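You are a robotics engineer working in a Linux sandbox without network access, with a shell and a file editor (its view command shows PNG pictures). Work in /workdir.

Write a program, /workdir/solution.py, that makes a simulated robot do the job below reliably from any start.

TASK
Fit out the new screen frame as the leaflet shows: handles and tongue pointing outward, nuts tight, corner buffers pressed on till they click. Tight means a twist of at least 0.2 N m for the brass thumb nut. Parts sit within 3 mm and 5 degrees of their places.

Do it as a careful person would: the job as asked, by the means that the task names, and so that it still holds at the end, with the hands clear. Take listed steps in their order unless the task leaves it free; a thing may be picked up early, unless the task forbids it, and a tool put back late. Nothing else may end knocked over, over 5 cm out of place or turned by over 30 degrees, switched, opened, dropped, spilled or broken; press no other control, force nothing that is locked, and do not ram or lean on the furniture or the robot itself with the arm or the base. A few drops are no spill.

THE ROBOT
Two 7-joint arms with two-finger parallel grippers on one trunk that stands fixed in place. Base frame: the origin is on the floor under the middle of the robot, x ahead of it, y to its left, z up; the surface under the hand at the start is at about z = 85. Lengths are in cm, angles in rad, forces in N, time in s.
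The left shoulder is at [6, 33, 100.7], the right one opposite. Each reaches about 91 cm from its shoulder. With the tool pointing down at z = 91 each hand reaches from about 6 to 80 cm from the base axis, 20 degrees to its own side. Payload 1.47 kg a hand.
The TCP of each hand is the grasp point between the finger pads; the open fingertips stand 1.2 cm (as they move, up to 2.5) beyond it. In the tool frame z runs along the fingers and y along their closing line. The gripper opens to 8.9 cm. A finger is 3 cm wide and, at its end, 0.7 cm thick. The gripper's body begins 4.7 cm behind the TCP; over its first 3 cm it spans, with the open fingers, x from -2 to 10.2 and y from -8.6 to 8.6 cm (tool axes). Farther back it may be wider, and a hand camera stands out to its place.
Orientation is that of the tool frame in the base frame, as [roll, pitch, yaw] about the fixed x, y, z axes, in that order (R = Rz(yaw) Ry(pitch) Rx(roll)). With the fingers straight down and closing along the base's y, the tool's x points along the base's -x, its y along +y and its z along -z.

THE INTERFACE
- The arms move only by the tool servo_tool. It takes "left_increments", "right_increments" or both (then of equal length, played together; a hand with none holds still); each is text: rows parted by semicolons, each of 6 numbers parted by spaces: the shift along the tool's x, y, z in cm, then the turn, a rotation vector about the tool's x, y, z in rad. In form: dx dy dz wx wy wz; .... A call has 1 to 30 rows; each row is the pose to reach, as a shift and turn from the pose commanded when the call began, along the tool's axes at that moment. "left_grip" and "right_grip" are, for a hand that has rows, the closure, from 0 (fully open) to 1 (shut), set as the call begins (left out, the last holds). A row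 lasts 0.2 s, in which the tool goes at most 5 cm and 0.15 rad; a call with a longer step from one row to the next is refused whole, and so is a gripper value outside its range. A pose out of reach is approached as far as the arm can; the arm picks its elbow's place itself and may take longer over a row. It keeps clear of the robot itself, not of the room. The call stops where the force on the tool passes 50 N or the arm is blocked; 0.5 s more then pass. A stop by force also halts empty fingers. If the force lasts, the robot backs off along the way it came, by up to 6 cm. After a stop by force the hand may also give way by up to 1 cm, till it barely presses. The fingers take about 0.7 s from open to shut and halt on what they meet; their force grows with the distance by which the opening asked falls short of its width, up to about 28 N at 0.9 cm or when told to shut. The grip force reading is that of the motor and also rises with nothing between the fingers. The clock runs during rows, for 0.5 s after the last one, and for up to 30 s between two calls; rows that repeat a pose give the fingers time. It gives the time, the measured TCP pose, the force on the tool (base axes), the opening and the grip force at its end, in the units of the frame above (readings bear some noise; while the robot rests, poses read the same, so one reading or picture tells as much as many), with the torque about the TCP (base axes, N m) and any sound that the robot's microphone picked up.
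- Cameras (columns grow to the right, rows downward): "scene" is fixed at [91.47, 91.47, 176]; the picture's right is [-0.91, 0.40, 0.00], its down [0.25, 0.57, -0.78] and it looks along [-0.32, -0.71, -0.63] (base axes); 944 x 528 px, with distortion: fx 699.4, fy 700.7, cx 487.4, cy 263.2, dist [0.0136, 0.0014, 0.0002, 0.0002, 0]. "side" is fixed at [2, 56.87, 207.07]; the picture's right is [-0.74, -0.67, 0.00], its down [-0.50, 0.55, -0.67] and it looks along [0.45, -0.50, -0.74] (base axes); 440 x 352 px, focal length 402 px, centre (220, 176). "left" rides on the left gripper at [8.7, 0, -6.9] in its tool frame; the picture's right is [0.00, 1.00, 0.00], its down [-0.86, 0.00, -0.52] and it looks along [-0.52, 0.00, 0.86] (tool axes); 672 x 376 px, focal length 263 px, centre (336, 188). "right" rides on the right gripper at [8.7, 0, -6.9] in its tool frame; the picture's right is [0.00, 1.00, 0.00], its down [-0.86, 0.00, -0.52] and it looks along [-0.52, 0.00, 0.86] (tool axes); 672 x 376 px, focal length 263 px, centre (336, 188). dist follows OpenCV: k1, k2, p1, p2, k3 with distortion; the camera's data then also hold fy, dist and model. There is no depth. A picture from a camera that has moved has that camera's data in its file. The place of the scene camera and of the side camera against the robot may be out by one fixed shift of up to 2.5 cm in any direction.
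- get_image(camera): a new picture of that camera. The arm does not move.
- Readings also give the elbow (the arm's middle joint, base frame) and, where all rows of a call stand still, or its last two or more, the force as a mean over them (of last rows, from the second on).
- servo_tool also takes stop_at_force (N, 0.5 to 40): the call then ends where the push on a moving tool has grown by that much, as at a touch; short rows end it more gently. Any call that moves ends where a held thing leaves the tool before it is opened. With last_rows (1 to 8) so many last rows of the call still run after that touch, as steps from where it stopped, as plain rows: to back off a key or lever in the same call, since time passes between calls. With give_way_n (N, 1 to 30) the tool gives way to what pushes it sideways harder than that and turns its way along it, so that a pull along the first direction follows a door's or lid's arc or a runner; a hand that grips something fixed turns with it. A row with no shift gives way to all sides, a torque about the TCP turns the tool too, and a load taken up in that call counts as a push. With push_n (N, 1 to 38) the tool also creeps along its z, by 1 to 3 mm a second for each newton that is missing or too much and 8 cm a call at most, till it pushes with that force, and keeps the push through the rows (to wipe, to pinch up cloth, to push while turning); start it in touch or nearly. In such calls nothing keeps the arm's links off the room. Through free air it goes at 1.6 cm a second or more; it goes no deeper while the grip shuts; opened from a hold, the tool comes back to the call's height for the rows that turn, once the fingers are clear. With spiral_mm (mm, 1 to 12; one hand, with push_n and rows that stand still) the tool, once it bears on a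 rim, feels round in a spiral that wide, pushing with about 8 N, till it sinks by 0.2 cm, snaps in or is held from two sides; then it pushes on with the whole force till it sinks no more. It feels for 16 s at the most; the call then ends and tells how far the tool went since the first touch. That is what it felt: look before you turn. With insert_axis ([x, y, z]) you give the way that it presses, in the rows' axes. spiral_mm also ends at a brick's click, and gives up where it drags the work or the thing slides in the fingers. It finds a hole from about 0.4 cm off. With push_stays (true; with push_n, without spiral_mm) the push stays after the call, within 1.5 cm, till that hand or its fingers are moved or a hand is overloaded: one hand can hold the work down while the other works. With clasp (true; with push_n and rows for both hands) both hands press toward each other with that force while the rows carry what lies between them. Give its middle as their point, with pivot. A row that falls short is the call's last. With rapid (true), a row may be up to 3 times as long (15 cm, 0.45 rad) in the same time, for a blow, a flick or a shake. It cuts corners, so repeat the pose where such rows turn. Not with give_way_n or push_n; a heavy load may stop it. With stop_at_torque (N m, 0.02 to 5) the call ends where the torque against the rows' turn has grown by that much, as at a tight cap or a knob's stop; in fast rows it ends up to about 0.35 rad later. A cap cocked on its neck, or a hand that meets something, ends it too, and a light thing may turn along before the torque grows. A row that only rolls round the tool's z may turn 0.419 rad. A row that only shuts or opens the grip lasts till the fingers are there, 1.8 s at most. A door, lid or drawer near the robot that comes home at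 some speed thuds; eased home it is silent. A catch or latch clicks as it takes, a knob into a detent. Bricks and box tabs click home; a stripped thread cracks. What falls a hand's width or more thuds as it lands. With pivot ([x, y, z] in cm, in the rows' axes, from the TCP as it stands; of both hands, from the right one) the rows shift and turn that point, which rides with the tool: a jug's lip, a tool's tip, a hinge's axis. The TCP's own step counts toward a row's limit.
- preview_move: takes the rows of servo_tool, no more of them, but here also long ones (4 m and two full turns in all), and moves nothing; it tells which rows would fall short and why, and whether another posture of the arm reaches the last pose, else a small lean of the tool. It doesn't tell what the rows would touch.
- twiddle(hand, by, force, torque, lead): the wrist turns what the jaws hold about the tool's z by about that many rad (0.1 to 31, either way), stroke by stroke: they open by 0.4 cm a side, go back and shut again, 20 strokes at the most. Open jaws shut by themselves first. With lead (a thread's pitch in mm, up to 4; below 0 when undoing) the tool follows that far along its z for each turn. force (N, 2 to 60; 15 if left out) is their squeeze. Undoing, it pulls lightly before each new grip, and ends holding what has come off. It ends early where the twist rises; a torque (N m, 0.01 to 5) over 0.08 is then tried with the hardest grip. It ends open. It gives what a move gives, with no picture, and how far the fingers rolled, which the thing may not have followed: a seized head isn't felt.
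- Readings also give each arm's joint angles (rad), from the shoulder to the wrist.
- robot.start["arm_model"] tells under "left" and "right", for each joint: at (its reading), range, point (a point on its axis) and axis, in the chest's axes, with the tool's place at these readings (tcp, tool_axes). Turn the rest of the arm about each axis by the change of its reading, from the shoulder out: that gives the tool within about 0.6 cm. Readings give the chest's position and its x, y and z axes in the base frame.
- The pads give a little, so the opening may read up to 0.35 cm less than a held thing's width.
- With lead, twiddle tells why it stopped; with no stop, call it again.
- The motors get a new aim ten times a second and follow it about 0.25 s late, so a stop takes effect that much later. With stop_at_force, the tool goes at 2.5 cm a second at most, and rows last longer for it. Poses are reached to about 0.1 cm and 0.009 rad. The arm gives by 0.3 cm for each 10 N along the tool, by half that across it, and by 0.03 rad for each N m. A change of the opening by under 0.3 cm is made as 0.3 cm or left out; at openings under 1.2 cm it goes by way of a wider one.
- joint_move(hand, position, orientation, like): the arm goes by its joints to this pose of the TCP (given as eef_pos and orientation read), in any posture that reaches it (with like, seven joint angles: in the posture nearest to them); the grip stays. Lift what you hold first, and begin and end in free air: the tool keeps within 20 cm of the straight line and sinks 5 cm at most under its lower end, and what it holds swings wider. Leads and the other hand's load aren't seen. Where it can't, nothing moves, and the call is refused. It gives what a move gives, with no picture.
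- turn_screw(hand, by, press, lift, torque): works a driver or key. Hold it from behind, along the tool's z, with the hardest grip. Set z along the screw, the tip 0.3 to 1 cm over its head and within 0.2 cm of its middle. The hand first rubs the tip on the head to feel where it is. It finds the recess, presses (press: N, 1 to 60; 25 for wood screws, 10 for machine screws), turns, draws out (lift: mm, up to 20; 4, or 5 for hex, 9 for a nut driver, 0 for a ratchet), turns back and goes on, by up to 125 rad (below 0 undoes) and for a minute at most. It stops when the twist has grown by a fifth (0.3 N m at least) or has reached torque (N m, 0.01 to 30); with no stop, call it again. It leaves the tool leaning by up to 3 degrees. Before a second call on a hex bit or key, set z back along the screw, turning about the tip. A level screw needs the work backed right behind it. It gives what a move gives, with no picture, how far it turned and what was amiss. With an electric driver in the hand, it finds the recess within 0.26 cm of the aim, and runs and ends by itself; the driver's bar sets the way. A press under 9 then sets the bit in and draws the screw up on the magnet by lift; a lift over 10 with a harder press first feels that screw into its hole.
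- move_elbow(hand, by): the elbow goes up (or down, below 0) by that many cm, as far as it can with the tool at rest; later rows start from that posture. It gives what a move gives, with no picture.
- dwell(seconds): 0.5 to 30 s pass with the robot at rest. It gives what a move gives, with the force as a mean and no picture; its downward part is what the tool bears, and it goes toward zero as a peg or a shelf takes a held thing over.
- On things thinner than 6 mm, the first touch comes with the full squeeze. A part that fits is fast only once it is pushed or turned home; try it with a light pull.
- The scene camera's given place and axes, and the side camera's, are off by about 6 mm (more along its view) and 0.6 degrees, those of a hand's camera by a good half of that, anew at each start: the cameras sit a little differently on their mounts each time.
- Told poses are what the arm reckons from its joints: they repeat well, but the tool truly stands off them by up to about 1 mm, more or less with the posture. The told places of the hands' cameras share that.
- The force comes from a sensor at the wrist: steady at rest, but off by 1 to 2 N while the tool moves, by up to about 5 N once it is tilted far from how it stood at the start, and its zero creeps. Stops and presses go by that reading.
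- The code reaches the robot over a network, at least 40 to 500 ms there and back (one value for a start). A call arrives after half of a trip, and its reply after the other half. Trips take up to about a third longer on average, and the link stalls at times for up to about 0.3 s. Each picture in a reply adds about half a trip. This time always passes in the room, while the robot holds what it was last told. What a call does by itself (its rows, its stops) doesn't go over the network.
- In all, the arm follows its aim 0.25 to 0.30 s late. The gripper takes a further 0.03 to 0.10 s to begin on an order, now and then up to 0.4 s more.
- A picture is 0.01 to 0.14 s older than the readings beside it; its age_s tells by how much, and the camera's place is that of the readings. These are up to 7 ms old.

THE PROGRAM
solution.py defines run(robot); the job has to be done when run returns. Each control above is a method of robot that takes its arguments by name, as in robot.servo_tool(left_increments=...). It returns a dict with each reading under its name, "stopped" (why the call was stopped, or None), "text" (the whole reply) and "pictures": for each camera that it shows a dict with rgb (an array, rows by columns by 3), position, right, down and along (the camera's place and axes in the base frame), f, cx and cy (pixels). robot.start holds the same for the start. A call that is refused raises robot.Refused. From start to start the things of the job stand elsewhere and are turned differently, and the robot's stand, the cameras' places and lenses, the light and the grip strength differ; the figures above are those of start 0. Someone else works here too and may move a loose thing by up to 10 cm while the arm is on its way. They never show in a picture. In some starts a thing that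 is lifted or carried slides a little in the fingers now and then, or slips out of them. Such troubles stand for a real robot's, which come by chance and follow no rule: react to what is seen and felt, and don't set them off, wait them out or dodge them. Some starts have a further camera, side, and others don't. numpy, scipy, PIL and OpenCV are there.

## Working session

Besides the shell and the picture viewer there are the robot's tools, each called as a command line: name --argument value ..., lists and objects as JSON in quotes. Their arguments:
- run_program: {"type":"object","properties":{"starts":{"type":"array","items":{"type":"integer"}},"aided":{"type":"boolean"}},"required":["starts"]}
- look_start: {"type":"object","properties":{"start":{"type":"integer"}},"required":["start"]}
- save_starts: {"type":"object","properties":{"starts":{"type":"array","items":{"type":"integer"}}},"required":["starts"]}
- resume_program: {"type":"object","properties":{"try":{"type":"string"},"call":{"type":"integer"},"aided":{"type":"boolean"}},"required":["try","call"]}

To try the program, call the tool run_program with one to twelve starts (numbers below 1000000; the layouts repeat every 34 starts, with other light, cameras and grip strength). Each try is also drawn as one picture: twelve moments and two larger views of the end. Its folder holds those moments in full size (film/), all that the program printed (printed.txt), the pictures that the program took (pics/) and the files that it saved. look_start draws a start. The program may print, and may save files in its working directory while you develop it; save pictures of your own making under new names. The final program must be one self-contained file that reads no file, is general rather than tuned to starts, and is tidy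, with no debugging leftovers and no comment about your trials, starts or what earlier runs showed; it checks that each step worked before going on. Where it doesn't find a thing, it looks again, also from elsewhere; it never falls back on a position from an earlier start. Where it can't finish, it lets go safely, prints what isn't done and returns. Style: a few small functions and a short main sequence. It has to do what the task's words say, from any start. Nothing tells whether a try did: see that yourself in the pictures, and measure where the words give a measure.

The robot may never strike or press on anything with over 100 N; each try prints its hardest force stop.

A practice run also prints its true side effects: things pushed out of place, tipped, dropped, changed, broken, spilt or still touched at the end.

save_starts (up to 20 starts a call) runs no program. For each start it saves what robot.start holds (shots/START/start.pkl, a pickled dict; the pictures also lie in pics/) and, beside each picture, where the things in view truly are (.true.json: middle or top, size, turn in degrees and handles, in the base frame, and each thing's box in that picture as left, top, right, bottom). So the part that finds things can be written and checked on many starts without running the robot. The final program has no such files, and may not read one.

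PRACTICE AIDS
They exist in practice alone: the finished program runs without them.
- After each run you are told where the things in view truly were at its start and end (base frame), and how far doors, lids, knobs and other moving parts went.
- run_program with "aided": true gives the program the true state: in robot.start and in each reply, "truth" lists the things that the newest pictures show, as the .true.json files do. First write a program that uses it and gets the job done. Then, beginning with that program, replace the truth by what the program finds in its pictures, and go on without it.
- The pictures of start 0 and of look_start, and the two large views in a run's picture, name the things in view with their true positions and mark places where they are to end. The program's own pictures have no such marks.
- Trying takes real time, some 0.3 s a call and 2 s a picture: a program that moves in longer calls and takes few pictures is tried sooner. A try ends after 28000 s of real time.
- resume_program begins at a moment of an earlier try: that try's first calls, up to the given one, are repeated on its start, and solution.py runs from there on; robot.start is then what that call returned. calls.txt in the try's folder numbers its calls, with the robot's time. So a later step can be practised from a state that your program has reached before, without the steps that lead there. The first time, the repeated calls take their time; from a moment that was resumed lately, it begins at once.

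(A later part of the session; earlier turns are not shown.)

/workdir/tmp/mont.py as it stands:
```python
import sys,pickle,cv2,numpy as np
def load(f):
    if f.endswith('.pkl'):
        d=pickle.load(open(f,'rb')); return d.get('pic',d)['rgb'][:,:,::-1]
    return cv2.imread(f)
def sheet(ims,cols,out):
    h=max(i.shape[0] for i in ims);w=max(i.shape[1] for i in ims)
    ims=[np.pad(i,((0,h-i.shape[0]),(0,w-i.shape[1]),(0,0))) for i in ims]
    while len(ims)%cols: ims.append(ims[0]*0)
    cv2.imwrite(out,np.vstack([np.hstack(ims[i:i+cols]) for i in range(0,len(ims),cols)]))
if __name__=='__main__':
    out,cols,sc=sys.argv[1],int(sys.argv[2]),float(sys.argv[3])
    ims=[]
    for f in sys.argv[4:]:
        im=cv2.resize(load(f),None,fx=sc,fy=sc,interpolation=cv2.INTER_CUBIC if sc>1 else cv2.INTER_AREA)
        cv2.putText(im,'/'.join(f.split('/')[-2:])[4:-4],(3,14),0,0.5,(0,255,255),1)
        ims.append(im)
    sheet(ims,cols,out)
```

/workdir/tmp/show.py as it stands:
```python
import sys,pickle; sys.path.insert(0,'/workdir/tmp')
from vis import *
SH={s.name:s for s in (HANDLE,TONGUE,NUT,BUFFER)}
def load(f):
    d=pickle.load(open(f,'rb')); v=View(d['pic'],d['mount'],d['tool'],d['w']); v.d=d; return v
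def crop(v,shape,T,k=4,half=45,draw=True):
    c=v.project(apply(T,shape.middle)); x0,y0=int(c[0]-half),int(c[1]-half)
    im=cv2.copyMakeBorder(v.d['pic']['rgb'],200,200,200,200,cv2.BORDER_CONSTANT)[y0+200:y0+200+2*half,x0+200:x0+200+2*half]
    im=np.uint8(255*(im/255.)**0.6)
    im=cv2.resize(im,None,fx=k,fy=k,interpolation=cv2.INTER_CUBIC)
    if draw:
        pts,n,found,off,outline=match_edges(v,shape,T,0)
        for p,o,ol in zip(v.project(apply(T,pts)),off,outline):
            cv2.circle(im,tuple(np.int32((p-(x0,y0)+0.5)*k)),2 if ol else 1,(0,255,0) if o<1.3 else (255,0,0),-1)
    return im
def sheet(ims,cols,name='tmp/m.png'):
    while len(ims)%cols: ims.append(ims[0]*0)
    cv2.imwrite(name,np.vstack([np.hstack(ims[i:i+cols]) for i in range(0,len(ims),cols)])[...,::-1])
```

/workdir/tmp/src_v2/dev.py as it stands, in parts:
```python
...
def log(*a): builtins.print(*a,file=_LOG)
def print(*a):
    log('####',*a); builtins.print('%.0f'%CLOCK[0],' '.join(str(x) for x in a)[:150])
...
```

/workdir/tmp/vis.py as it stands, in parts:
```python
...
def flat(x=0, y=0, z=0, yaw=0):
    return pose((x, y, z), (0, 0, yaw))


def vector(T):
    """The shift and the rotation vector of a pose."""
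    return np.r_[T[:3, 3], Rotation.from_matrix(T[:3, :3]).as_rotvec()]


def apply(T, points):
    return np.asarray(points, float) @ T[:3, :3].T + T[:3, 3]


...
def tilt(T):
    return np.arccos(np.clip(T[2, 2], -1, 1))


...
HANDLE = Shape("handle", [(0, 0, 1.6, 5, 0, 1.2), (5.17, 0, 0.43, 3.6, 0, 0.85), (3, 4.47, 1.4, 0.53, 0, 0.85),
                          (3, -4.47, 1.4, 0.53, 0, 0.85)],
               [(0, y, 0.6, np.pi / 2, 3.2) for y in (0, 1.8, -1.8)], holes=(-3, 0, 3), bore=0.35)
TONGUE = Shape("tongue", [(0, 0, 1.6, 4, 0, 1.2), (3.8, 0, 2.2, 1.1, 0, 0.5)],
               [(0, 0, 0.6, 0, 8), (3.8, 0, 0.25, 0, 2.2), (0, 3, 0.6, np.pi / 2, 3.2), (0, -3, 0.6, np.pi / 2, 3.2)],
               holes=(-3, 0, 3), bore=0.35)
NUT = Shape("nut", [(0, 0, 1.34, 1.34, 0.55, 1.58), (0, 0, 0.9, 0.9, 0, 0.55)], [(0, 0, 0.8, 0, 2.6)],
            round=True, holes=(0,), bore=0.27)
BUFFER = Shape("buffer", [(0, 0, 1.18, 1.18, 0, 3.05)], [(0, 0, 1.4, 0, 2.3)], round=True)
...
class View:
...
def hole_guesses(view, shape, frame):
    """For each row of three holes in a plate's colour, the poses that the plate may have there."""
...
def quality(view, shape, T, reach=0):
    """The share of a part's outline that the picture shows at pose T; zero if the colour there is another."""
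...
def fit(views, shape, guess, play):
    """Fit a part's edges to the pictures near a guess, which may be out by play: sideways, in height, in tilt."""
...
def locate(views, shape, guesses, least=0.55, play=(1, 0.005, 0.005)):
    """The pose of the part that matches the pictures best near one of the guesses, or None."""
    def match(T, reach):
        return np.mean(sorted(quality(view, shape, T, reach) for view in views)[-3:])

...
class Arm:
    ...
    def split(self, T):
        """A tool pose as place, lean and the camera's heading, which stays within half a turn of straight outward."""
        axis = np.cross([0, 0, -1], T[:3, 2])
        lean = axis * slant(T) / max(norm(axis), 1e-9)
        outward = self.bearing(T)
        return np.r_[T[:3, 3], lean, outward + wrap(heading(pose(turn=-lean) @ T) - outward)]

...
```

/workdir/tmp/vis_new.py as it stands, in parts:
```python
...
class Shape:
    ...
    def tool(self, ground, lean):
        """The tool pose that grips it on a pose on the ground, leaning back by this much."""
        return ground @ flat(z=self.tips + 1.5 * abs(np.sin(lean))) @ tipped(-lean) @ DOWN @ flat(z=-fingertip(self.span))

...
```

View /workdir/tmp/m.png

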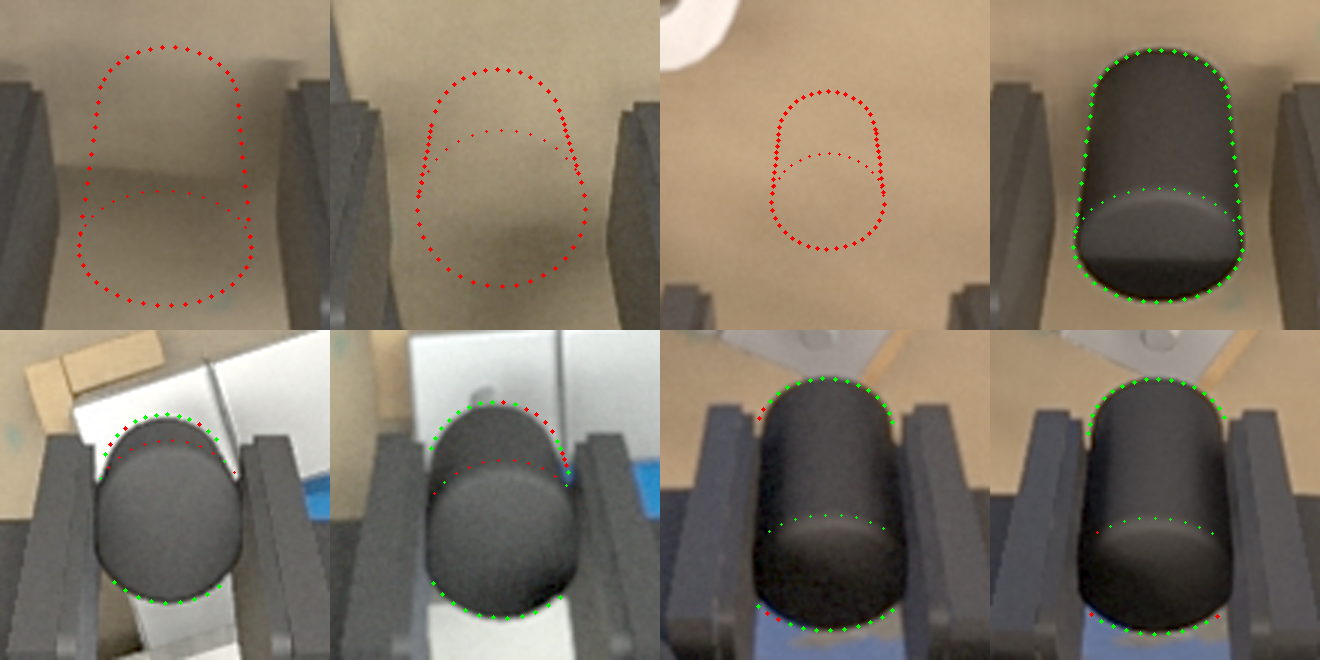

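```bash
cd /workdir; grep -E "locate buffer" -B1 runs/030_start{59,63,66}/log.txt | grep -A1 -E "align|confirm" | grep -v "^--" | sed 's/runs.030_start//; s/.log.txt//' | paste - - | awk '{$1=$1};1' | cut -c1-150 | grep -B1 align | grep -v "^--"; cat > tmp/t_b.py <<'E'
from show import *
ims=[]
for a,b in [('59/v098_l_confirm','59/v099_l_align'),('63/v091_l_confirm','63/v092_l_align'),('66/v117_r_confirm','66/v118_r_align')]:
    u,v=[load('runs/030_start%s.pkl'%f) for f in (a,b)]; hold=v.d['load'][1]
    ims+=[crop(w,BUFFER,w.tool@hold,4,45) for w in (u,v)]
    T=v.tool@hold
    for play in ((0.005,0.5,0.01),(0.005,0.5,0.1),(0.3,0.5,0.01),(0.3,0.5,0.1)):
        U=fit([v],BUFFER,T,play); print(b,play,vector(inv(v.tool)@U@inv(hold)@np.eye(4))[3:].round(3),(inv(v.tool)@U-hold)[:3,3].round(2),round(quality(v,BUFFER,U),2))
sheet([ims[i] for i in (0,2,4,1,3,5)],3)
E
python3 tmp/t_b.py
```

```text
59- [v098_l_confirm] 59: locate buffer q [0.86] [ 61.03 -19. 86.34] tilt 0 d [0. 0.01 0. ] [ 0. -0.003 0.042] cpu 0.0
59- [v099_l_align] 59: locate buffer NONE q [0.48] [76.91 12.27 92.46]
59- [v106_l_confirm] 59: locate buffer q [0.89] [51.95 -5.95 86.32] tilt 0 d [-0.01 -0.01 0. ] [-0. -0.001 0.194] cpu 0.0
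59- [v107_l_align] 59: locate buffer q [0.75] [76.72 12.35 92.6 ] tilt 0 d [-0. -0. 0.06] [-0.003 -0.003 -0.25 ] cpu 0.1
59- [v111_r_confirm] 59: locate buffer q [0.88] [ 60.95 -25.04 86.32] tilt 0 d [-0.01 -0.04 0. ] [-0.001 -0.003 -0.172] cpu 0.0
59- [v112_r_align] 59: locate buffer q [0.85] [ 76.63 -10.31 92.66] tilt 1 d [-0. 0. -0.04] [-0.002 -0.005 -0.237] cpu 0.1
59- [v116_r_confirm] 59: locate buffer q [0.92] [ 60.96 -31.03 86.34] tilt 0 d [-0.01 -0.02 0. ] [-0.001 0.001 -0.042] cpu 0.0
59- [v117_r_align] 59: locate buffer q [0.93] [ 58.2 -10.34 92.59] tilt 1 d [-0. 0. 0.] [-0.004 -0.003 -0.127] cpu 0.1
59- [v121_l_confirm] 59: locate buffer q [0.96] [53.94 30.67 86.25] tilt 0 d [-0.03 -0.09 0. ] [0.001 0. 0.01 ] cpu 0.0
59- [v122_l_align] 59: locate buffer q [0.93] [58.16 12.29 92.61] tilt 0 d [0. 0. 0.05] [ 0.001 0.005 -0.046] cpu 0.1
63- [v091_l_confirm] 63: locate buffer q [0.91] [60.99 34.5 86.25] tilt 0 d [ 0.01 -0.03 0. ] [ 0.001 -0. -0.193] cpu 0.0
63- [v092_l_align] 63: locate buffer NONE q [0.53] [76.68 12.33 92.61]
63- [v099_l_confirm] 63: locate buffer q [0.8] [52.01 -6.14 86.33] tilt 0 d [-0.04 -0.03 -0. ] [ 0.001 0.001 -0.238] cpu 0.0
63- [v100_l_align] 63: locate buffer q [0.69] [76.8 12.59 92.51] tilt 1 d [ 0. -0. -0.11] [ 0.008 -0.007 0.208] cpu 0.1
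63- [v104_r_confirm] 63: locate buffer q [0.96] [ 61.17 -30.9 86.33] tilt 1 d [ 0.02 -0.01 0. ] [ 0.001 -0.003 0.129] cpu 0.0
63- [v105_r_align] 63: locate buffer q [0.93] [ 76.94 -10.35 92.66] tilt 0 d [ 0. -0. -0.01] [-0.002 -0.006 0.2 ] cpu 0.1
63- [v109_r_confirm] 63: locate buffer q [0.96] [ 61.15 -18.82 86.32] tilt 0 d [-0.01 0.08 0. ] [-0. -0. 0.049] cpu 0.0
63- [v110_r_align] 63: locate buffer q [0.97] [ 58.27 -10.24 92.6 ] tilt 1 d [ 0. -0. -0.03] [-0. -0.005 0.055] cpu 0.1
63- [v114_r_confirm] 63: locate buffer q [0.97] [ 61.16 -24.82 86.35] tilt 1 d [0. 0.07 0. ] [ 0.002 -0.002 0.114] cpu 0.0
63- [v115_r_align] 63: locate buffer q [0.93] [58.23 12.3 92.61] tilt 1 d [ 0. -0. -0.05] [ 0.009 -0.008 0.031] cpu 0.1
66- [v112_l_confirm] 66: locate buffer q [0.95] [60.99 34.54 86.25] tilt 0 d [0.01 0.03 0. ] [ 0.001 -0. 0.117] cpu 0.0
66- [v113_l_align] 66: locate buffer q [0.88] [76.73 12.25 92.7 ] tilt 0 d [-0. -0. -0.03] [ 0. -0.003 0.061] cpu 0.1
66- [v117_r_confirm] 66: locate buffer q [0.92] [ 61.02 -25.01 86.27] tilt 0 d [-0. 0.07 0. ] [-0.001 -0.001 0.156] cpu 0.0
66- [v118_r_align] 66: locate buffer NONE q [0.58] [ 76.78 -10.3 92.48]
66- [v125_r_confirm] 66: locate buffer q [0.91] [52.08 7.95 86.25] tilt 0 d [ 0.01 -0.01 -0. ] [-0.001 -0. -0.162] cpu 0.0
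66- [v126_r_align] 66: locate buffer q [0.85] [ 76.8 -10.19 92.56] tilt 0 d [ 0. -0. -0.14] [ 0.01 -0.005 0.059] cpu 0.1
66- [v130_r_confirm] 66: locate buffer q [0.92] [ 61.1 -19.16 86.29] tilt 0 d [ 0.05 -0.12 0. ] [ 0.003 0.002 -0.152] cpu 0.0
66- [v131_r_align] 66: locate buffer q [0.82] [ 58.22 -10.23 92.49] tilt 0 d [-0. 0. 0.04] [-0.003 0.004 0.153] cpu 0.1
66- [v135_r_confirm] 66: locate buffer q [0.91] [ 61.01 -31.08 86.27] tilt 0 d [ 0.02 -0.01 0. ] [ 0.001 -0. 0.038] cpu 0.0
66- [v136_r_align] 66: locate buffer q [0.81] [58.06 12.18 92.55] tilt 1 d [-0. 0. 0.04] [-0.005 0.002 -0.025] cpu 0.1
59/v099_l_align (0.005, 0.5, 0.01) [-0.027  0.002  0.048] [ 0.07  0.   -0.12] 0.46
59/v099_l_align (0.005, 0.5, 0.1) [-0.01  -0.099 -0.004] [ 0.35  0.   -0.61] 0.71
59/v099_l_align (0.3, 0.5, 0.01) [-0.056  0.006  0.093] [-0.03  0.01 -0.01] 0.7
59/v099_l_align (0.3, 0.5, 0.1) [-0.013 -0.107 -0.003] [ 0.44 -0.01 -0.71] 0.67
63/v092_l_align (0.005, 0.5, 0.01) [-0.084  0.005  0.217] [ 0.03 -0.   -0.08] 0.52
63/v092_l_align (0.005, 0.5, 0.1) [ 0.076  0.003 -0.248] [ 0.03 -0.   -0.07] 0.51
63/v092_l_align (0.3, 0.5, 0.01) [-0.041  0.     0.11 ] [ 0.01 -0.03 -0.07] 0.57
63/v092_l_align (0.3, 0.5, 0.1) [ 0.059  0.008 -0.168] [-0.04 -0.02 -0.  ] 0.65
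66/v118_r_align (0.005, 0.5, 0.01) [-0.064 -0.005  0.157] [ 0.04 -0.   -0.11] 0.58
66/v118_r_align (0.005, 0.5, 0.1) [ 0.032 -0.028 -0.199] [ 0.06  0.   -0.17] 0.57
66/v118_r_align (0.3, 0.5, 0.01) [-0.027 -0.007  0.064] [-0.08 -0.04  0.01] 0.86
66/v118_r_align (0.3, 0.5, 0.1) [ 0.051 -0.013 -0.163] [ 0.13 -0.03 -0.22] 0.26
```

View /workdir/tmp/m.png

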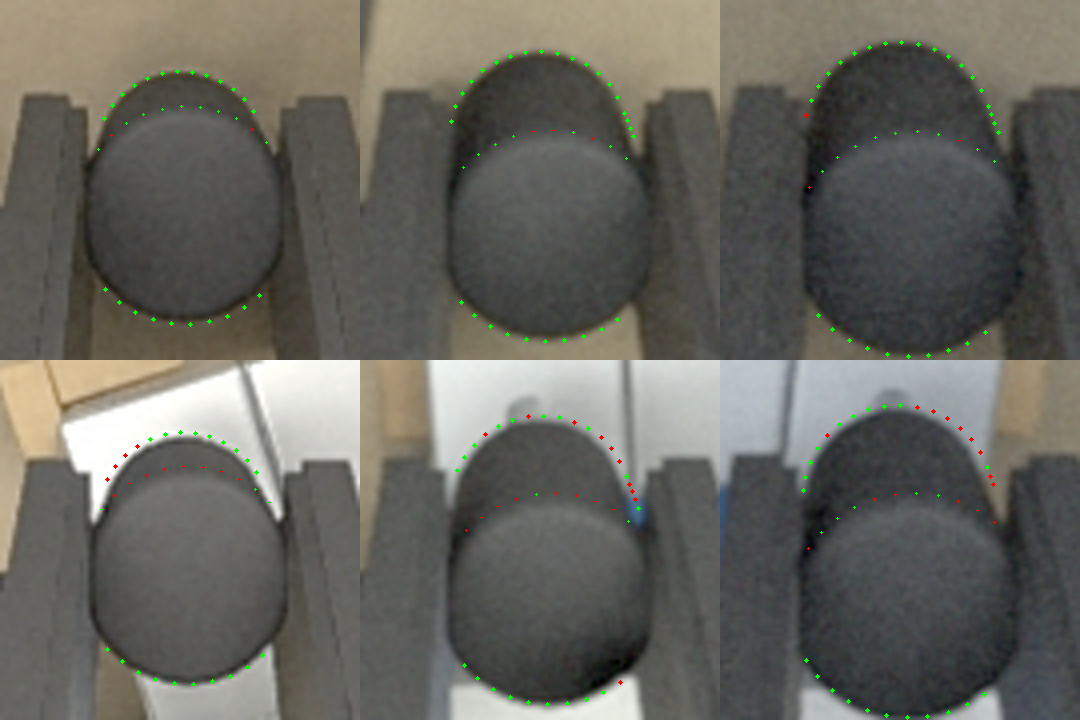

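```bash
cd /workdir; grep -B7 -A3 "fingers met" runs/030_start64/log.txt | cut -c1-170; grep -h -A5 "== plan tongue" runs/030_start6[0-3]/log.txt | grep -E "plan|grasp<" | cut -c1-150; f=$(grep -B7 "fingers met" runs/030_start64/log.txt | grep -o "v[0-9]*_r_confirm"); python3 tmp/mont.py tmp/m.png 1 1.3 runs/030_start64/$f.pkl
```

```text
== plan tongue right cost 3.3 gc 0.0 w 8.0 lean 20 [ 78.  -25.   86.3] tilt 0 sl 20 tw -0.1 -> [58.2  1.  88.6] cpu 0.1
 398.8 l park<use                 p [ 40.02  40.08 110.86] e [ 0.02  0.08 -0.14] r 0.008 f [ 0.1 -0.7  0. ] mz 0.00 w 4.42 q3 -0.4 q7 0.2  
 400.5 l park<use                 p [ 40.05  39.95 111.09] e [ 0.05 -0.05  0.09] r 0.002 f [-0.1 -0.4  0.1] mz -0.01 w 4.42 q3 -0.0 q7 0.0  
 404.9 r grasp<install            p [ 77.52 -25.06  94.81] e [ 0.02 -0.05  0.02] r 0.004 f [ 0.3  0.1 -0.2] mz -0.01 w 8.90 q3 0.1 q7 0.2  
   [v062_r_confirm]
      locate tongue q [0.94] [ 78.03 -25.03  86.26] tilt 0 d [ 0.   -0.02 -0.  ] [-0.001 -0.001 -0.001]  cpu 0.0
 410.5 r grasp<install            p [ 77.55 -25.    88.86] e [0.05 0.03 0.44] r 0.009 f [-0.3  0.3  4.2] mz 0.04 w 8.93 q3 0.1 q7 0.2  
#### Trying again: the fingers met something
 411.6 r grip<release             p [ 77.55 -25.01  88.85] e [0.05 0.02 0.43] r 0.010 f [-0.2  0.3  4.1] mz 0.04 w 8.93 q3 0.1 q7 0.2  
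 414.5 r release<free_hand        p [ 77.51 -25.04  96.12] e [ 0.01 -0.01 -0.  ] r 0.006 f [ 0.2 -0.1 -0.1] mz 0.01 w 8.90 q3 0.1 q7 0.2  
 417.0 r look_at<search           p [ 67.5  -26.06 104.76] e [-0.    0.1  -0.09] r 0.006 f [ 0.1 -0.1 -0.3] mz 0.01 w 0.00 q3 0.2 q7 0.0  
== plan tongue right cost 3.3 gc 0.0 w 8.0 lean 20 [ 78.  -24.9  86.2] tilt 0 sl 20 tw -0.1 -> [58.2  0.9 88.6] cpu 0.1
 350.8 r grasp<install            p [ 77.5  -25.01  94.88] e [-0.   -0.08  0.1 ] r 0.002 f [-0.1  0.6  0.4] mz -0.02 w 8.87 q3 0.1 q7 0.2  
== plan tongue right cost 3.3 gc 0.0 w 8.0 lean 20 [ 78.  -25.   86.3] tilt 0 sl 20 tw -0.1 -> [58.2  1.  88.6] cpu 0.1
 367.4 r grasp<install            p [ 77.47 -24.96  94.91] e [-0.02  0.05  0.06] r 0.005 f [ 0.4 -0.2 -0.2] mz 0.00 w 8.87 q3 0.1 q7 0.2  
== plan tongue right cost 3.3 gc 0.0 w 8.0 lean 20 [ 78.  -25.   86.2] tilt 0 sl 20 tw -0.1 -> [58.2  1.1 88.6] cpu 0.1
 332.0 r grasp<install            p [ 77.48 -25.17  94.91] e [ 0.02 -0.12  0.12] r 0.004 f [-0.1  0.6 -0.3] mz -0.02 w 8.89 q3 0.1 q7 0.2  
== plan tongue right cost 3.3 gc 0.0 w 8.0 lean 20 [ 78.1 -24.9  86.3] tilt 0 sl 20 tw -0.1 -> [58.2  1.  88.6] cpu 0.1
 425.7 r grasp<install            p [ 77.63 -25.12  95.04] e [ 0.04 -0.23  0.17] r 0.005 f [ 0.1 -0.2 -0.4] mz 0.03 w 8.88 q3 0.1 q7 0.2  
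```

View /workdir/tmp/m.png

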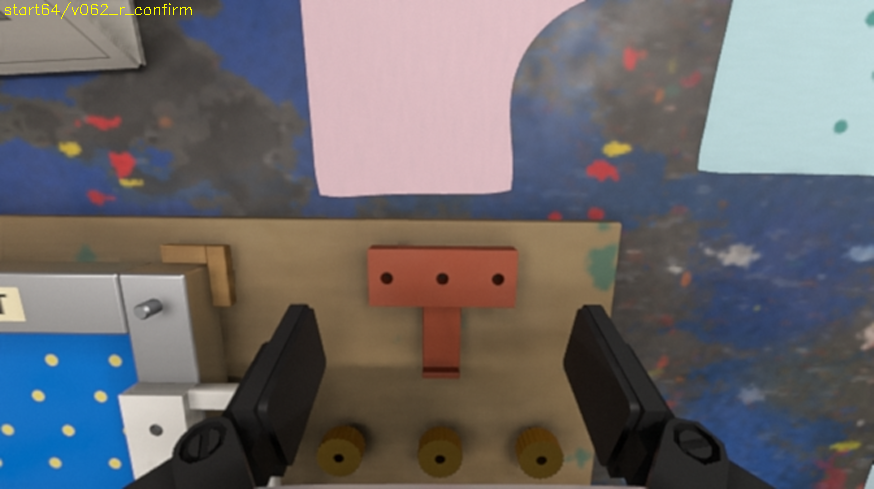

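```bash
cd /workdir; grep -A26 "fingers met" runs/030_start64/log.txt | grep -E "locate|plan|grasp<" | cut -c1-170
```

```text
      locate tongue q [0.71] [ 78.69 -21.98  87.31] tilt 106 d [-0.01 -0.05  1.17] [ 2.462 -0.055 -1.845]  cpu 0.4
      locate tongue q [0.65 0.82 0.8  0.75] [ 78.69 -22.05  86.21] tilt 0 d [-0.01 -0.06 -1.09] [-2.443  0.064  1.838]  cpu 1.1
== plan tongue right cost 3.6 gc 0.0 w 8.0 lean 20 [ 78.7 -22.   86.2] tilt 0 sl 20 tw -0.1 -> [58.2  1.  88.6] cpu 0.1
 445.9 r grasp<install            p [ 78.19 -22.14  94.73] e [ 0.03 -0.08 -0.06] r 0.005 f [ 0.2 -0.1 -0.6] mz 0.01 w 8.90 q3 0.2 q7 0.3  
      locate tongue q [0.95] [ 78.67 -22.05  86.21] tilt 0 d [-0.01  0.    0.  ] [-0.    -0.003 -0.001]  cpu 0.0
 451.6 r grasp<install            p [ 78.13 -22.03  88.32] e [-0.02  0.03 -0.06] r 0.005 f [-0.1  0.  -0.2] mz 0.01 w 8.90 q3 0.2 q7 0.3  
      locate tongue q [0.92] [ 78.65 -22.06  86.21] tilt 0 d [-0.02 -0.02  0.  ] [ 0.001 -0.002  0.001]  cpu 0.0
      locate tongue q [0.91] [ 78.66 -22.04  86.21] tilt 0 d [ 0.01  0.03 -0.  ] [ 0.001 -0.003  0.004]  cpu 0.0
```

```bash
cd /workdir; cat > tmp/margins.py <<'E'
import re,glob,sys,collections,numpy as np
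D=collections.defaultdict(list)
for f in sorted(sum([glob.glob('runs/%s_*/log.txt'%n) for n in sys.argv[1:]],[])):
    v=None
    for l in open(f):
        m=re.match(r'\s+\[(v\d+)_._(\w+)\]',l)
        if m: v=m.groups()
        m=re.match(r'\s+locate (\w+) (NONE )?q \[([^\]]*)\]',l)
        if m:
            q=np.array(m[3].split(),float); kind='inspect' if len(q)>1 else v[1]
            D[kind,m[1]].append((round(float(np.sort(q)[-3:].mean()),2),f[5:8]+'/'+f.split('start')[1][:-8]+'/'+v[0]+('N' if m[2] else '')))
for k in sorted(D):
    a=sorted(D[k]); print(k,len(a),'med',a[len(a)//2][0],' '.join('%.2f:%s'%x for x in a[:6]))
E
python3 tmp/margins.py 029 030; for d in runs/030_*; do echo -n "$(basename $d): "; awk '/== plan/{exit} /look_at<search/{n++} /look_at<.*inspect|look_at<<|inspect/{m++} END{print n" far", m" near"}' $d/log.txt; done
```

```text
('align', 'buffer') 74 med 0.86 0.20:030/67/v156N 0.22:030/67/v124N 0.24:030/67/v164N 0.25:030/67/v116N 0.26:030/67/v132N 0.30:030/65/v127N
('align', 'handle') 43 med 0.9 0.79:029/48/v055 0.79:029/54/v060 0.81:030/63/v055 0.85:029/57/v055 0.87:029/49/v055 0.87:029/49/v068
('align', 'nut') 54 med 0.87 0.76:029/46/v120 0.78:030/66/v089 0.79:030/58/v083 0.80:030/60/v070 0.81:029/46/v086 0.82:030/59/v075
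('align', 'tongue') 21 med 0.93 0.82:029/54/v100 0.84:030/66/v079 0.88:030/65/v069 0.89:030/64/v071 0.90:029/51/v114 0.91:030/62/v065
('confirm', 'buffer') 245 med 0.99 0.56:029/50/v164 0.79:029/55/v170 0.80:029/54/v166 0.80:030/63/v099 0.81:029/50/v163 0.82:029/54/v146
('confirm', 'handle') 174 med 0.91 0.59:029/48/v101 0.61:029/48/v065 0.67:029/54/v062 0.68:029/48/v095 0.68:029/48/v124 0.69:029/48/v085
('confirm', 'nut') 251 med 0.91 0.45:029/50/v096N 0.58:029/54/v116 0.61:029/54/v117 0.62:030/58/v087 0.63:030/59/v079 0.64:030/67/v079
('confirm', 'tongue') 99 med 0.94 0.51:029/55/v106N 0.55:029/55/v117N 0.55:029/55/v123 0.64:029/51/v112 0.69:029/51/v113 0.69:029/55/v124
('fit_part', 'buffer') 62 med 0.99 0.96:030/63/v101 0.97:029/51/v163 0.97:029/54/v168 0.97:029/55/v172 0.97:029/55/v185 0.97:030/64/v104
('fit_part', 'handle') 43 med 0.91 0.85:029/54/v061 0.87:029/48/v056 0.87:029/57/v069 0.87:030/58/v069 0.87:030/61/v061 0.87:030/63/v056
('fit_part', 'nut') 53 med 0.88 0.76:029/54/v136 0.80:029/51/v141 0.81:029/51/v120 0.81:029/55/v132 0.82:029/47/v125 0.82:030/64/v077
('fit_part', 'tongue') 21 med 0.93 0.72:029/55/v127 0.86:029/54/v101 0.90:029/46/v082 0.90:029/49/v090 0.90:029/51/v115 0.91:030/66/v080
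('inspect', 'buffer') 117 med 1.0 0.94:029/54/v151 0.96:029/48/v022 0.97:029/55/v047 0.97:029/55/v189 0.98:029/49/v022 0.98:029/51/v039
('inspect', 'handle') 67 med 0.91 0.46:029/48/v119N 0.47:030/65/v018N 0.49:029/48/v090N 0.78:029/48/v064 0.79:029/48/v071 0.79:029/48/v094
('inspect', 'nut') 169 med 0.92 0.22:029/47/v252N 0.26:029/47/v186N 0.36:029/47/v181N 0.40:029/47/v225N 0.49:029/47/v108N 0.52:029/47/v263N
('inspect', 'tongue') 43 med 0.88 0.67:029/55/v073N 0.68:029/55/v065N 0.70:029/51/v067N 0.70:029/55/v057N 0.70:029/55/v111N 0.71:029/51/v097
('look_at', 'buffer') 111 med 1.0 0.92:029/54/v147 0.95:030/63/v039 0.96:029/49/v039 0.96:030/62/v039 0.96:030/68/v039 0.97:029/47/v039
('look_at', 'handle') 98 med 0.82 0.68:029/48/v010 0.68:029/48/v010 0.68:030/63/v010 0.68:030/63/v010 0.69:029/48/v115 0.69:029/54/v052
('look_at', 'nut') 356 med 0.97 0.80:029/46/v104 0.80:029/47/v195 0.81:029/47/v104 0.81:029/47/v212 0.81:029/55/v137 0.81:029/57/v097
('look_at', 'tongue') 39 med 0.81 0.68:030/64/v023 0.69:029/51/v063 0.69:030/66/v061 0.70:029/51/v093 0.70:029/55/v061 0.70:029/55/v075
030_start58: 2 far 40 near
030_start59: 2 far 40 near
030_start60: 2 far 40 near
030_start61: 2 far 40 near
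030_start62: 2 far 40 near
030_start63: 2 far 40 near
030_start64: 2 far 40 near
030_start65: 2 far 44 near
030_start66: 16 far 40 near
030_start67: 2 far 40 near
030_start68: 2 far 40 near
030_start69: 2 far 40 near
```

```bash
cd /workdir; cat > tmp/t_b.py <<'E'
from show import *
import glob
ims=[]
for f in ['029_start55/v073','029_start55/v072','029_start51/v067','029_start51/v066','030_start66/v023','030_start66/v061','030_start64/v023','029_start55/v106']:
    v=load(glob.glob('runs/%s_*.pkl'%f)[0]); fr=v.d['frame']
    T=flat(78,-25,86.25,np.pi)
    c=[T]+[U for g in hole_guesses(v,TONGUE,fr) for U in g]
    U=locate([v],TONGUE,c,0,(1,0.1,0.1))
    if U is None: U=T
    print(f,U[:3,3].round(2),round(tilt(U),2),round(quality(v,TONGUE,U),2),round(quality(v,TONGUE,fit([v],TONGUE,T,(1,0.1,0.01))),2),len(c)//48)
    d=apply(inv(v.camera),U[:3,3])[2]; h=int(7*263/d)
    ims.append(cv2.resize(crop(v,TONGUE,U,3,h),(340,340),interpolation=cv2.INTER_AREA))
sheet(ims,4)
E
python3 tmp/t_b.py
```

```text
029_start55/v073 [ 78.15 -24.98  86.25] 0.06 0.71 0.71 3
029_start55/v072 [ 78.09 -25.07  86.15] 0.09 0.72 0.68 1
029_start51/v067 [ 77.98 -25.09  86.51] 0.09 0.7 0.65 1
029_start51/v066 [ 77.97 -24.94  86.25] 0.05 0.74 0.72 1
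030_start66/v023 [ 78.55 -25.1   86.57] 0.37 0.66 0.62 1
030_start66/v061 [ 78.05 -24.85  86.84] 2.06 0.69 0.62 1
030_start64/v023 [ 78.15 -24.93  86.14] 0.07 0.69 0.67 1
029_start55/v106 [63.77 -1.54 87.38] 0.45 0.7 0 1
```

View /workdir/tmp/m.png

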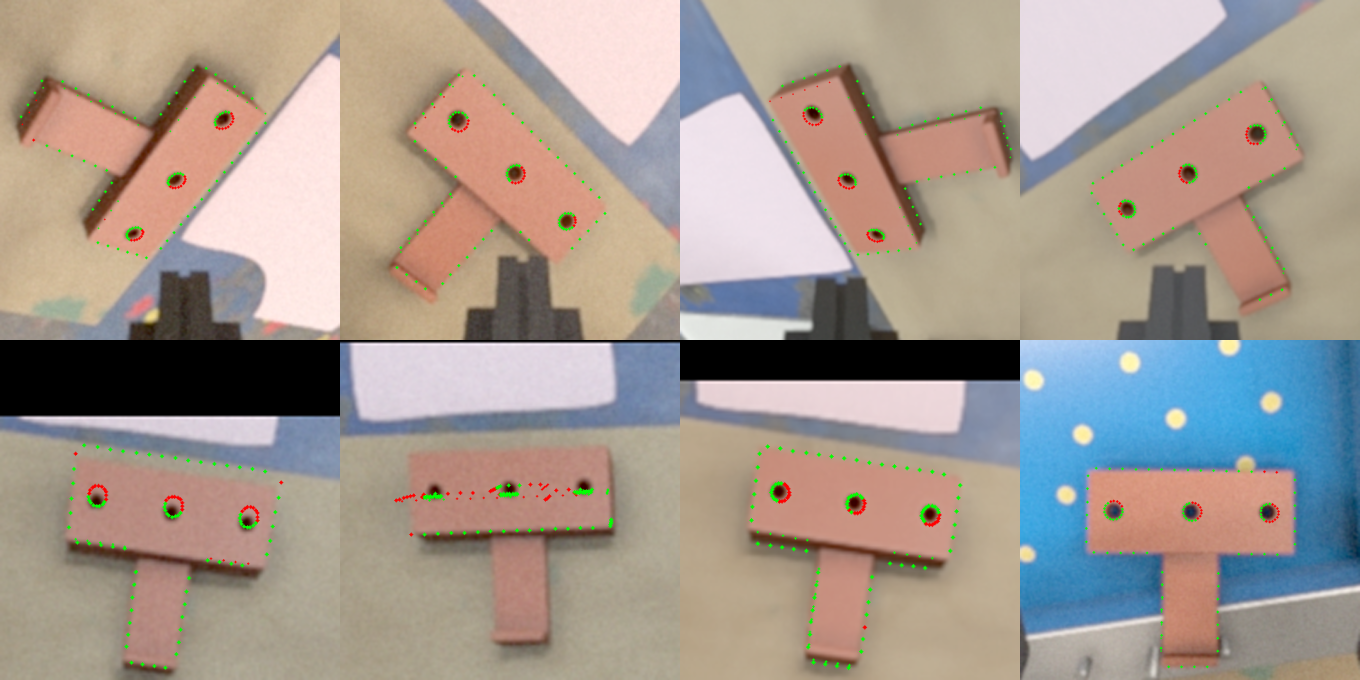

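```bash
cd /workdir; cat > tmp/t_m.py <<'E'
from show import *
import glob,re,vis
# groups of inspect views of upright plates
G={'tongue':[], 'handle':[]}
for d in sorted(glob.glob('runs/029_*')+glob.glob('runs/030_*')):
    names=[];n=0
    for l in open(d+'/log.txt'):
        m=re.match(r'\s+\[(v\w+)\]',l)
        if m: names.append(m[1])
        m=re.match(r'\s+locate (\w+) q \[([^\]]*)\] \[([^\]]*)\] tilt (\d+)',l)
        if m and m[1] in G and len(m[2].split())==4 and int(m[4])<4:
            p=np.array(m[3].split(),float)
            if abs(p[0]-(78 if m[1]=='tongue' else 74))<0.4: G[m[1]].append(([d+'/'+x+'.pkl' for x in names[-4:]],flat(*p,np.pi if m[1]=='tongue' else -np.pi/2)))
        if l.startswith('== plan'): break
pickle.dump(G,open('tmp/groups.pkl','wb')); print({k:len(v) for k,v in G.items()})
def variant(shape,blocks=None,bore=None,every=1):
    shape.__dict__.pop('rims',None)
    if blocks is not None: shape.blocks=np.array(blocks)
    if bore: shape.bore=bore
    r=shape.rims; shape.__dict__['rims']=np.r_[r[r[:,6]==0],r[r[:,6]>0][::every]]
def score(shape,data):
    qs=[];zs=[]
    for vs,T in data:
        U=fit(vs,shape,T,(1,1,0.15)); qs.append(np.mean(sorted(quality(v,shape,U) for v in vs)[-3:])); zs.append([*U[:3,3],tilt(U)])
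    zs=np.array(zs); return 'q min %.2f mean %.3f'%(min(qs),np.mean(qs)),zs[:,[0,2,3]].mean(0).round(3),zs[:,[0,2,3]].std(0).round(3)
D={k:[([load(f) for f in fs],T) for fs,T in v[:22]] for k,v in G.items()}
B=TONGUE.blocks.tolist()
for bore in (0.35,0.31,0.28):
    for every in (1,2):
        variant(TONGUE,B,bore,every); variant(HANDLE,None,bore,every); print(bore,every,*score(TONGUE,D['tongue']),'|',*score(HANDLE,D['handle']))
for h in (0.8,1.0,1.2):
  for t in (0.15,0.25):
    variant(TONGUE,B+[(6-t,0,t,1.1,0,h)],0.31,2); print('lip',h,t,*score(TONGUE,D['tongue']))
E
python3 tmp/t_m.py
```

```text
{'tongue': 21, 'handle': 44}
0.35 1 q min 0.70 mean 0.884 [7.8015e+01 8.6287e+01 7.0000e-03] [0.045 0.04  0.007] | q min 0.82 mean 0.910 [7.4006e+01 8.7024e+01 1.2000e-02] [0.029 0.038 0.002]
0.35 2 q min 0.78 mean 0.899 [7.8018e+01 8.6296e+01 9.0000e-03] [0.042 0.043 0.009] | q min 0.83 mean 0.906 [7.4006e+01 8.7024e+01 1.2000e-02] [0.029 0.038 0.002]
0.31 1 q min 0.88 mean 0.957 [7.8011e+01 8.6281e+01 5.0000e-03] [0.046 0.037 0.003] | q min 0.91 mean 0.938 [7.4006e+01 8.7028e+01 1.2000e-02] [0.03  0.036 0.002]
0.31 2 q min 0.89 mean 0.951 [7.8014e+01 8.6286e+01 6.0000e-03] [0.044 0.038 0.004] | q min 0.89 mean 0.926 [7.4006e+01 8.7026e+01 1.2000e-02] [0.029 0.037 0.002]
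0.28 1 q min 0.94 mean 0.958 [7.8011e+01 8.6283e+01 5.0000e-03] [0.045 0.038 0.003] | q min 0.90 mean 0.926 [7.4006e+01 8.7026e+01 1.2000e-02] [0.029 0.036 0.002]
0.28 2 q min 0.93 mean 0.952 [7.8013e+01 8.6286e+01 6.0000e-03] [0.044 0.039 0.004] | q min 0.90 mean 0.918 [7.4006e+01 8.7026e+01 1.2000e-02] [0.029 0.037 0.001]
lip 0.8 0.15 q min 0.88 mean 0.943 [7.8012e+01 8.6286e+01 6.0000e-03] [0.045 0.039 0.004]
lip 0.8 0.25 q min 0.88 mean 0.943 [7.8012e+01 8.6286e+01 6.0000e-03] [0.045 0.039 0.004]
lip 1.0 0.15 q min 0.92 mean 0.971 [7.8011e+01 8.6280e+01 5.0000e-03] [0.045 0.038 0.003]
lip 1.0 0.25 q min 0.91 mean 0.971 [7.8012e+01 8.6280e+01 5.0000e-03] [0.046 0.038 0.003]
lip 1.2 0.15 q min 0.91 mean 0.972 [7.8013e+01 8.6283e+01 5.0000e-03] [0.046 0.038 0.003]
lip 1.2 0.25 q min 0.91 mean 0.973 [7.8013e+01 8.6282e+01 6.0000e-03] [0.046 0.039 0.004]
```

```bash
cd /workdir; cat > tmp/t_m2.py <<'E'
from show import *
import glob,re,vis
S=[]
for d in sorted(glob.glob('runs/030_*')):
    names=[]
    for l in open(d+'/log.txt'):
        m=re.match(r'\s+\[(v\w+)\]',l)
        if m: names.append(m[1])
        m=re.match(r'\s+locate nut q \[([^\]]*)\] \[([^\]]*)\] tilt (\d+)',l)
        if m and len(m[1].split())==1 and 'look_at' not in names[-1]:
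            S.append((float(m[1]),d+'/'+names[-1]+'.pkl',flat(*np.array(m[2].split(),float))))
S.sort(key=lambda s:s[0]); print(len(S))
D=[(load(f),T) for q,f,T in S[:20]+S[20::6]]
sheet([crop(v,NUT,T,3,55) for v,T in D[:4]],4)
def variant(shape,blocks=None,bore=None):
    shape.__dict__.pop('rims',None)
    if blocks is not None: shape.blocks=np.array(blocks); shape.height=shape.blocks[0,5]
    if bore: shape.bore=bore
def score():
    qs=[quality(v,NUT,fit([v],NUT,T,(1,0.005,0.005))) for v,T in D]; return 'min %.2f p10 %.2f mean %.3f'%(min(qs),np.percentile(qs,10),np.mean(qs))
for R in (1.34,1.3,1.27):
  for bore in (0.27,0.22):
    variant(NUT,[(0,0,R,R,0.55,1.58),(0,0,.9,.9,0,.55)],bore); print(R,bore,score())
for lo,hi in ((0.45,1.58),(0.65,1.58),(0.55,1.5),(0.55,1.66),(0.55,1.4)):
    variant(NUT,[(0,0,1.32,1.32,lo,hi),(0,0,.9,.9,0,lo)],0.24); print(lo,hi,score())
E
python3 tmp/t_m2.py
```

```text
217
1.34 0.27 min 0.63 p10 0.69 mean 0.832
1.34 0.22 min 0.49 p10 0.54 mean 0.725
1.3 0.27 min 0.57 p10 0.66 mean 0.818
1.3 0.22 min 0.47 p10 0.53 mean 0.722
1.27 0.27 min 0.55 p10 0.62 mean 0.729
1.27 0.22 min 0.42 p10 0.50 mean 0.640
0.45 1.58 min 0.54 p10 0.63 mean 0.753
0.65 1.58 min 0.58 p10 0.61 mean 0.747
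0.55 1.5 min 0.51 p10 0.60 mean 0.734
0.55 1.66 min 0.55 p10 0.60 mean 0.759
0.55 1.4 min 0.44 p10 0.54 mean 0.666
```

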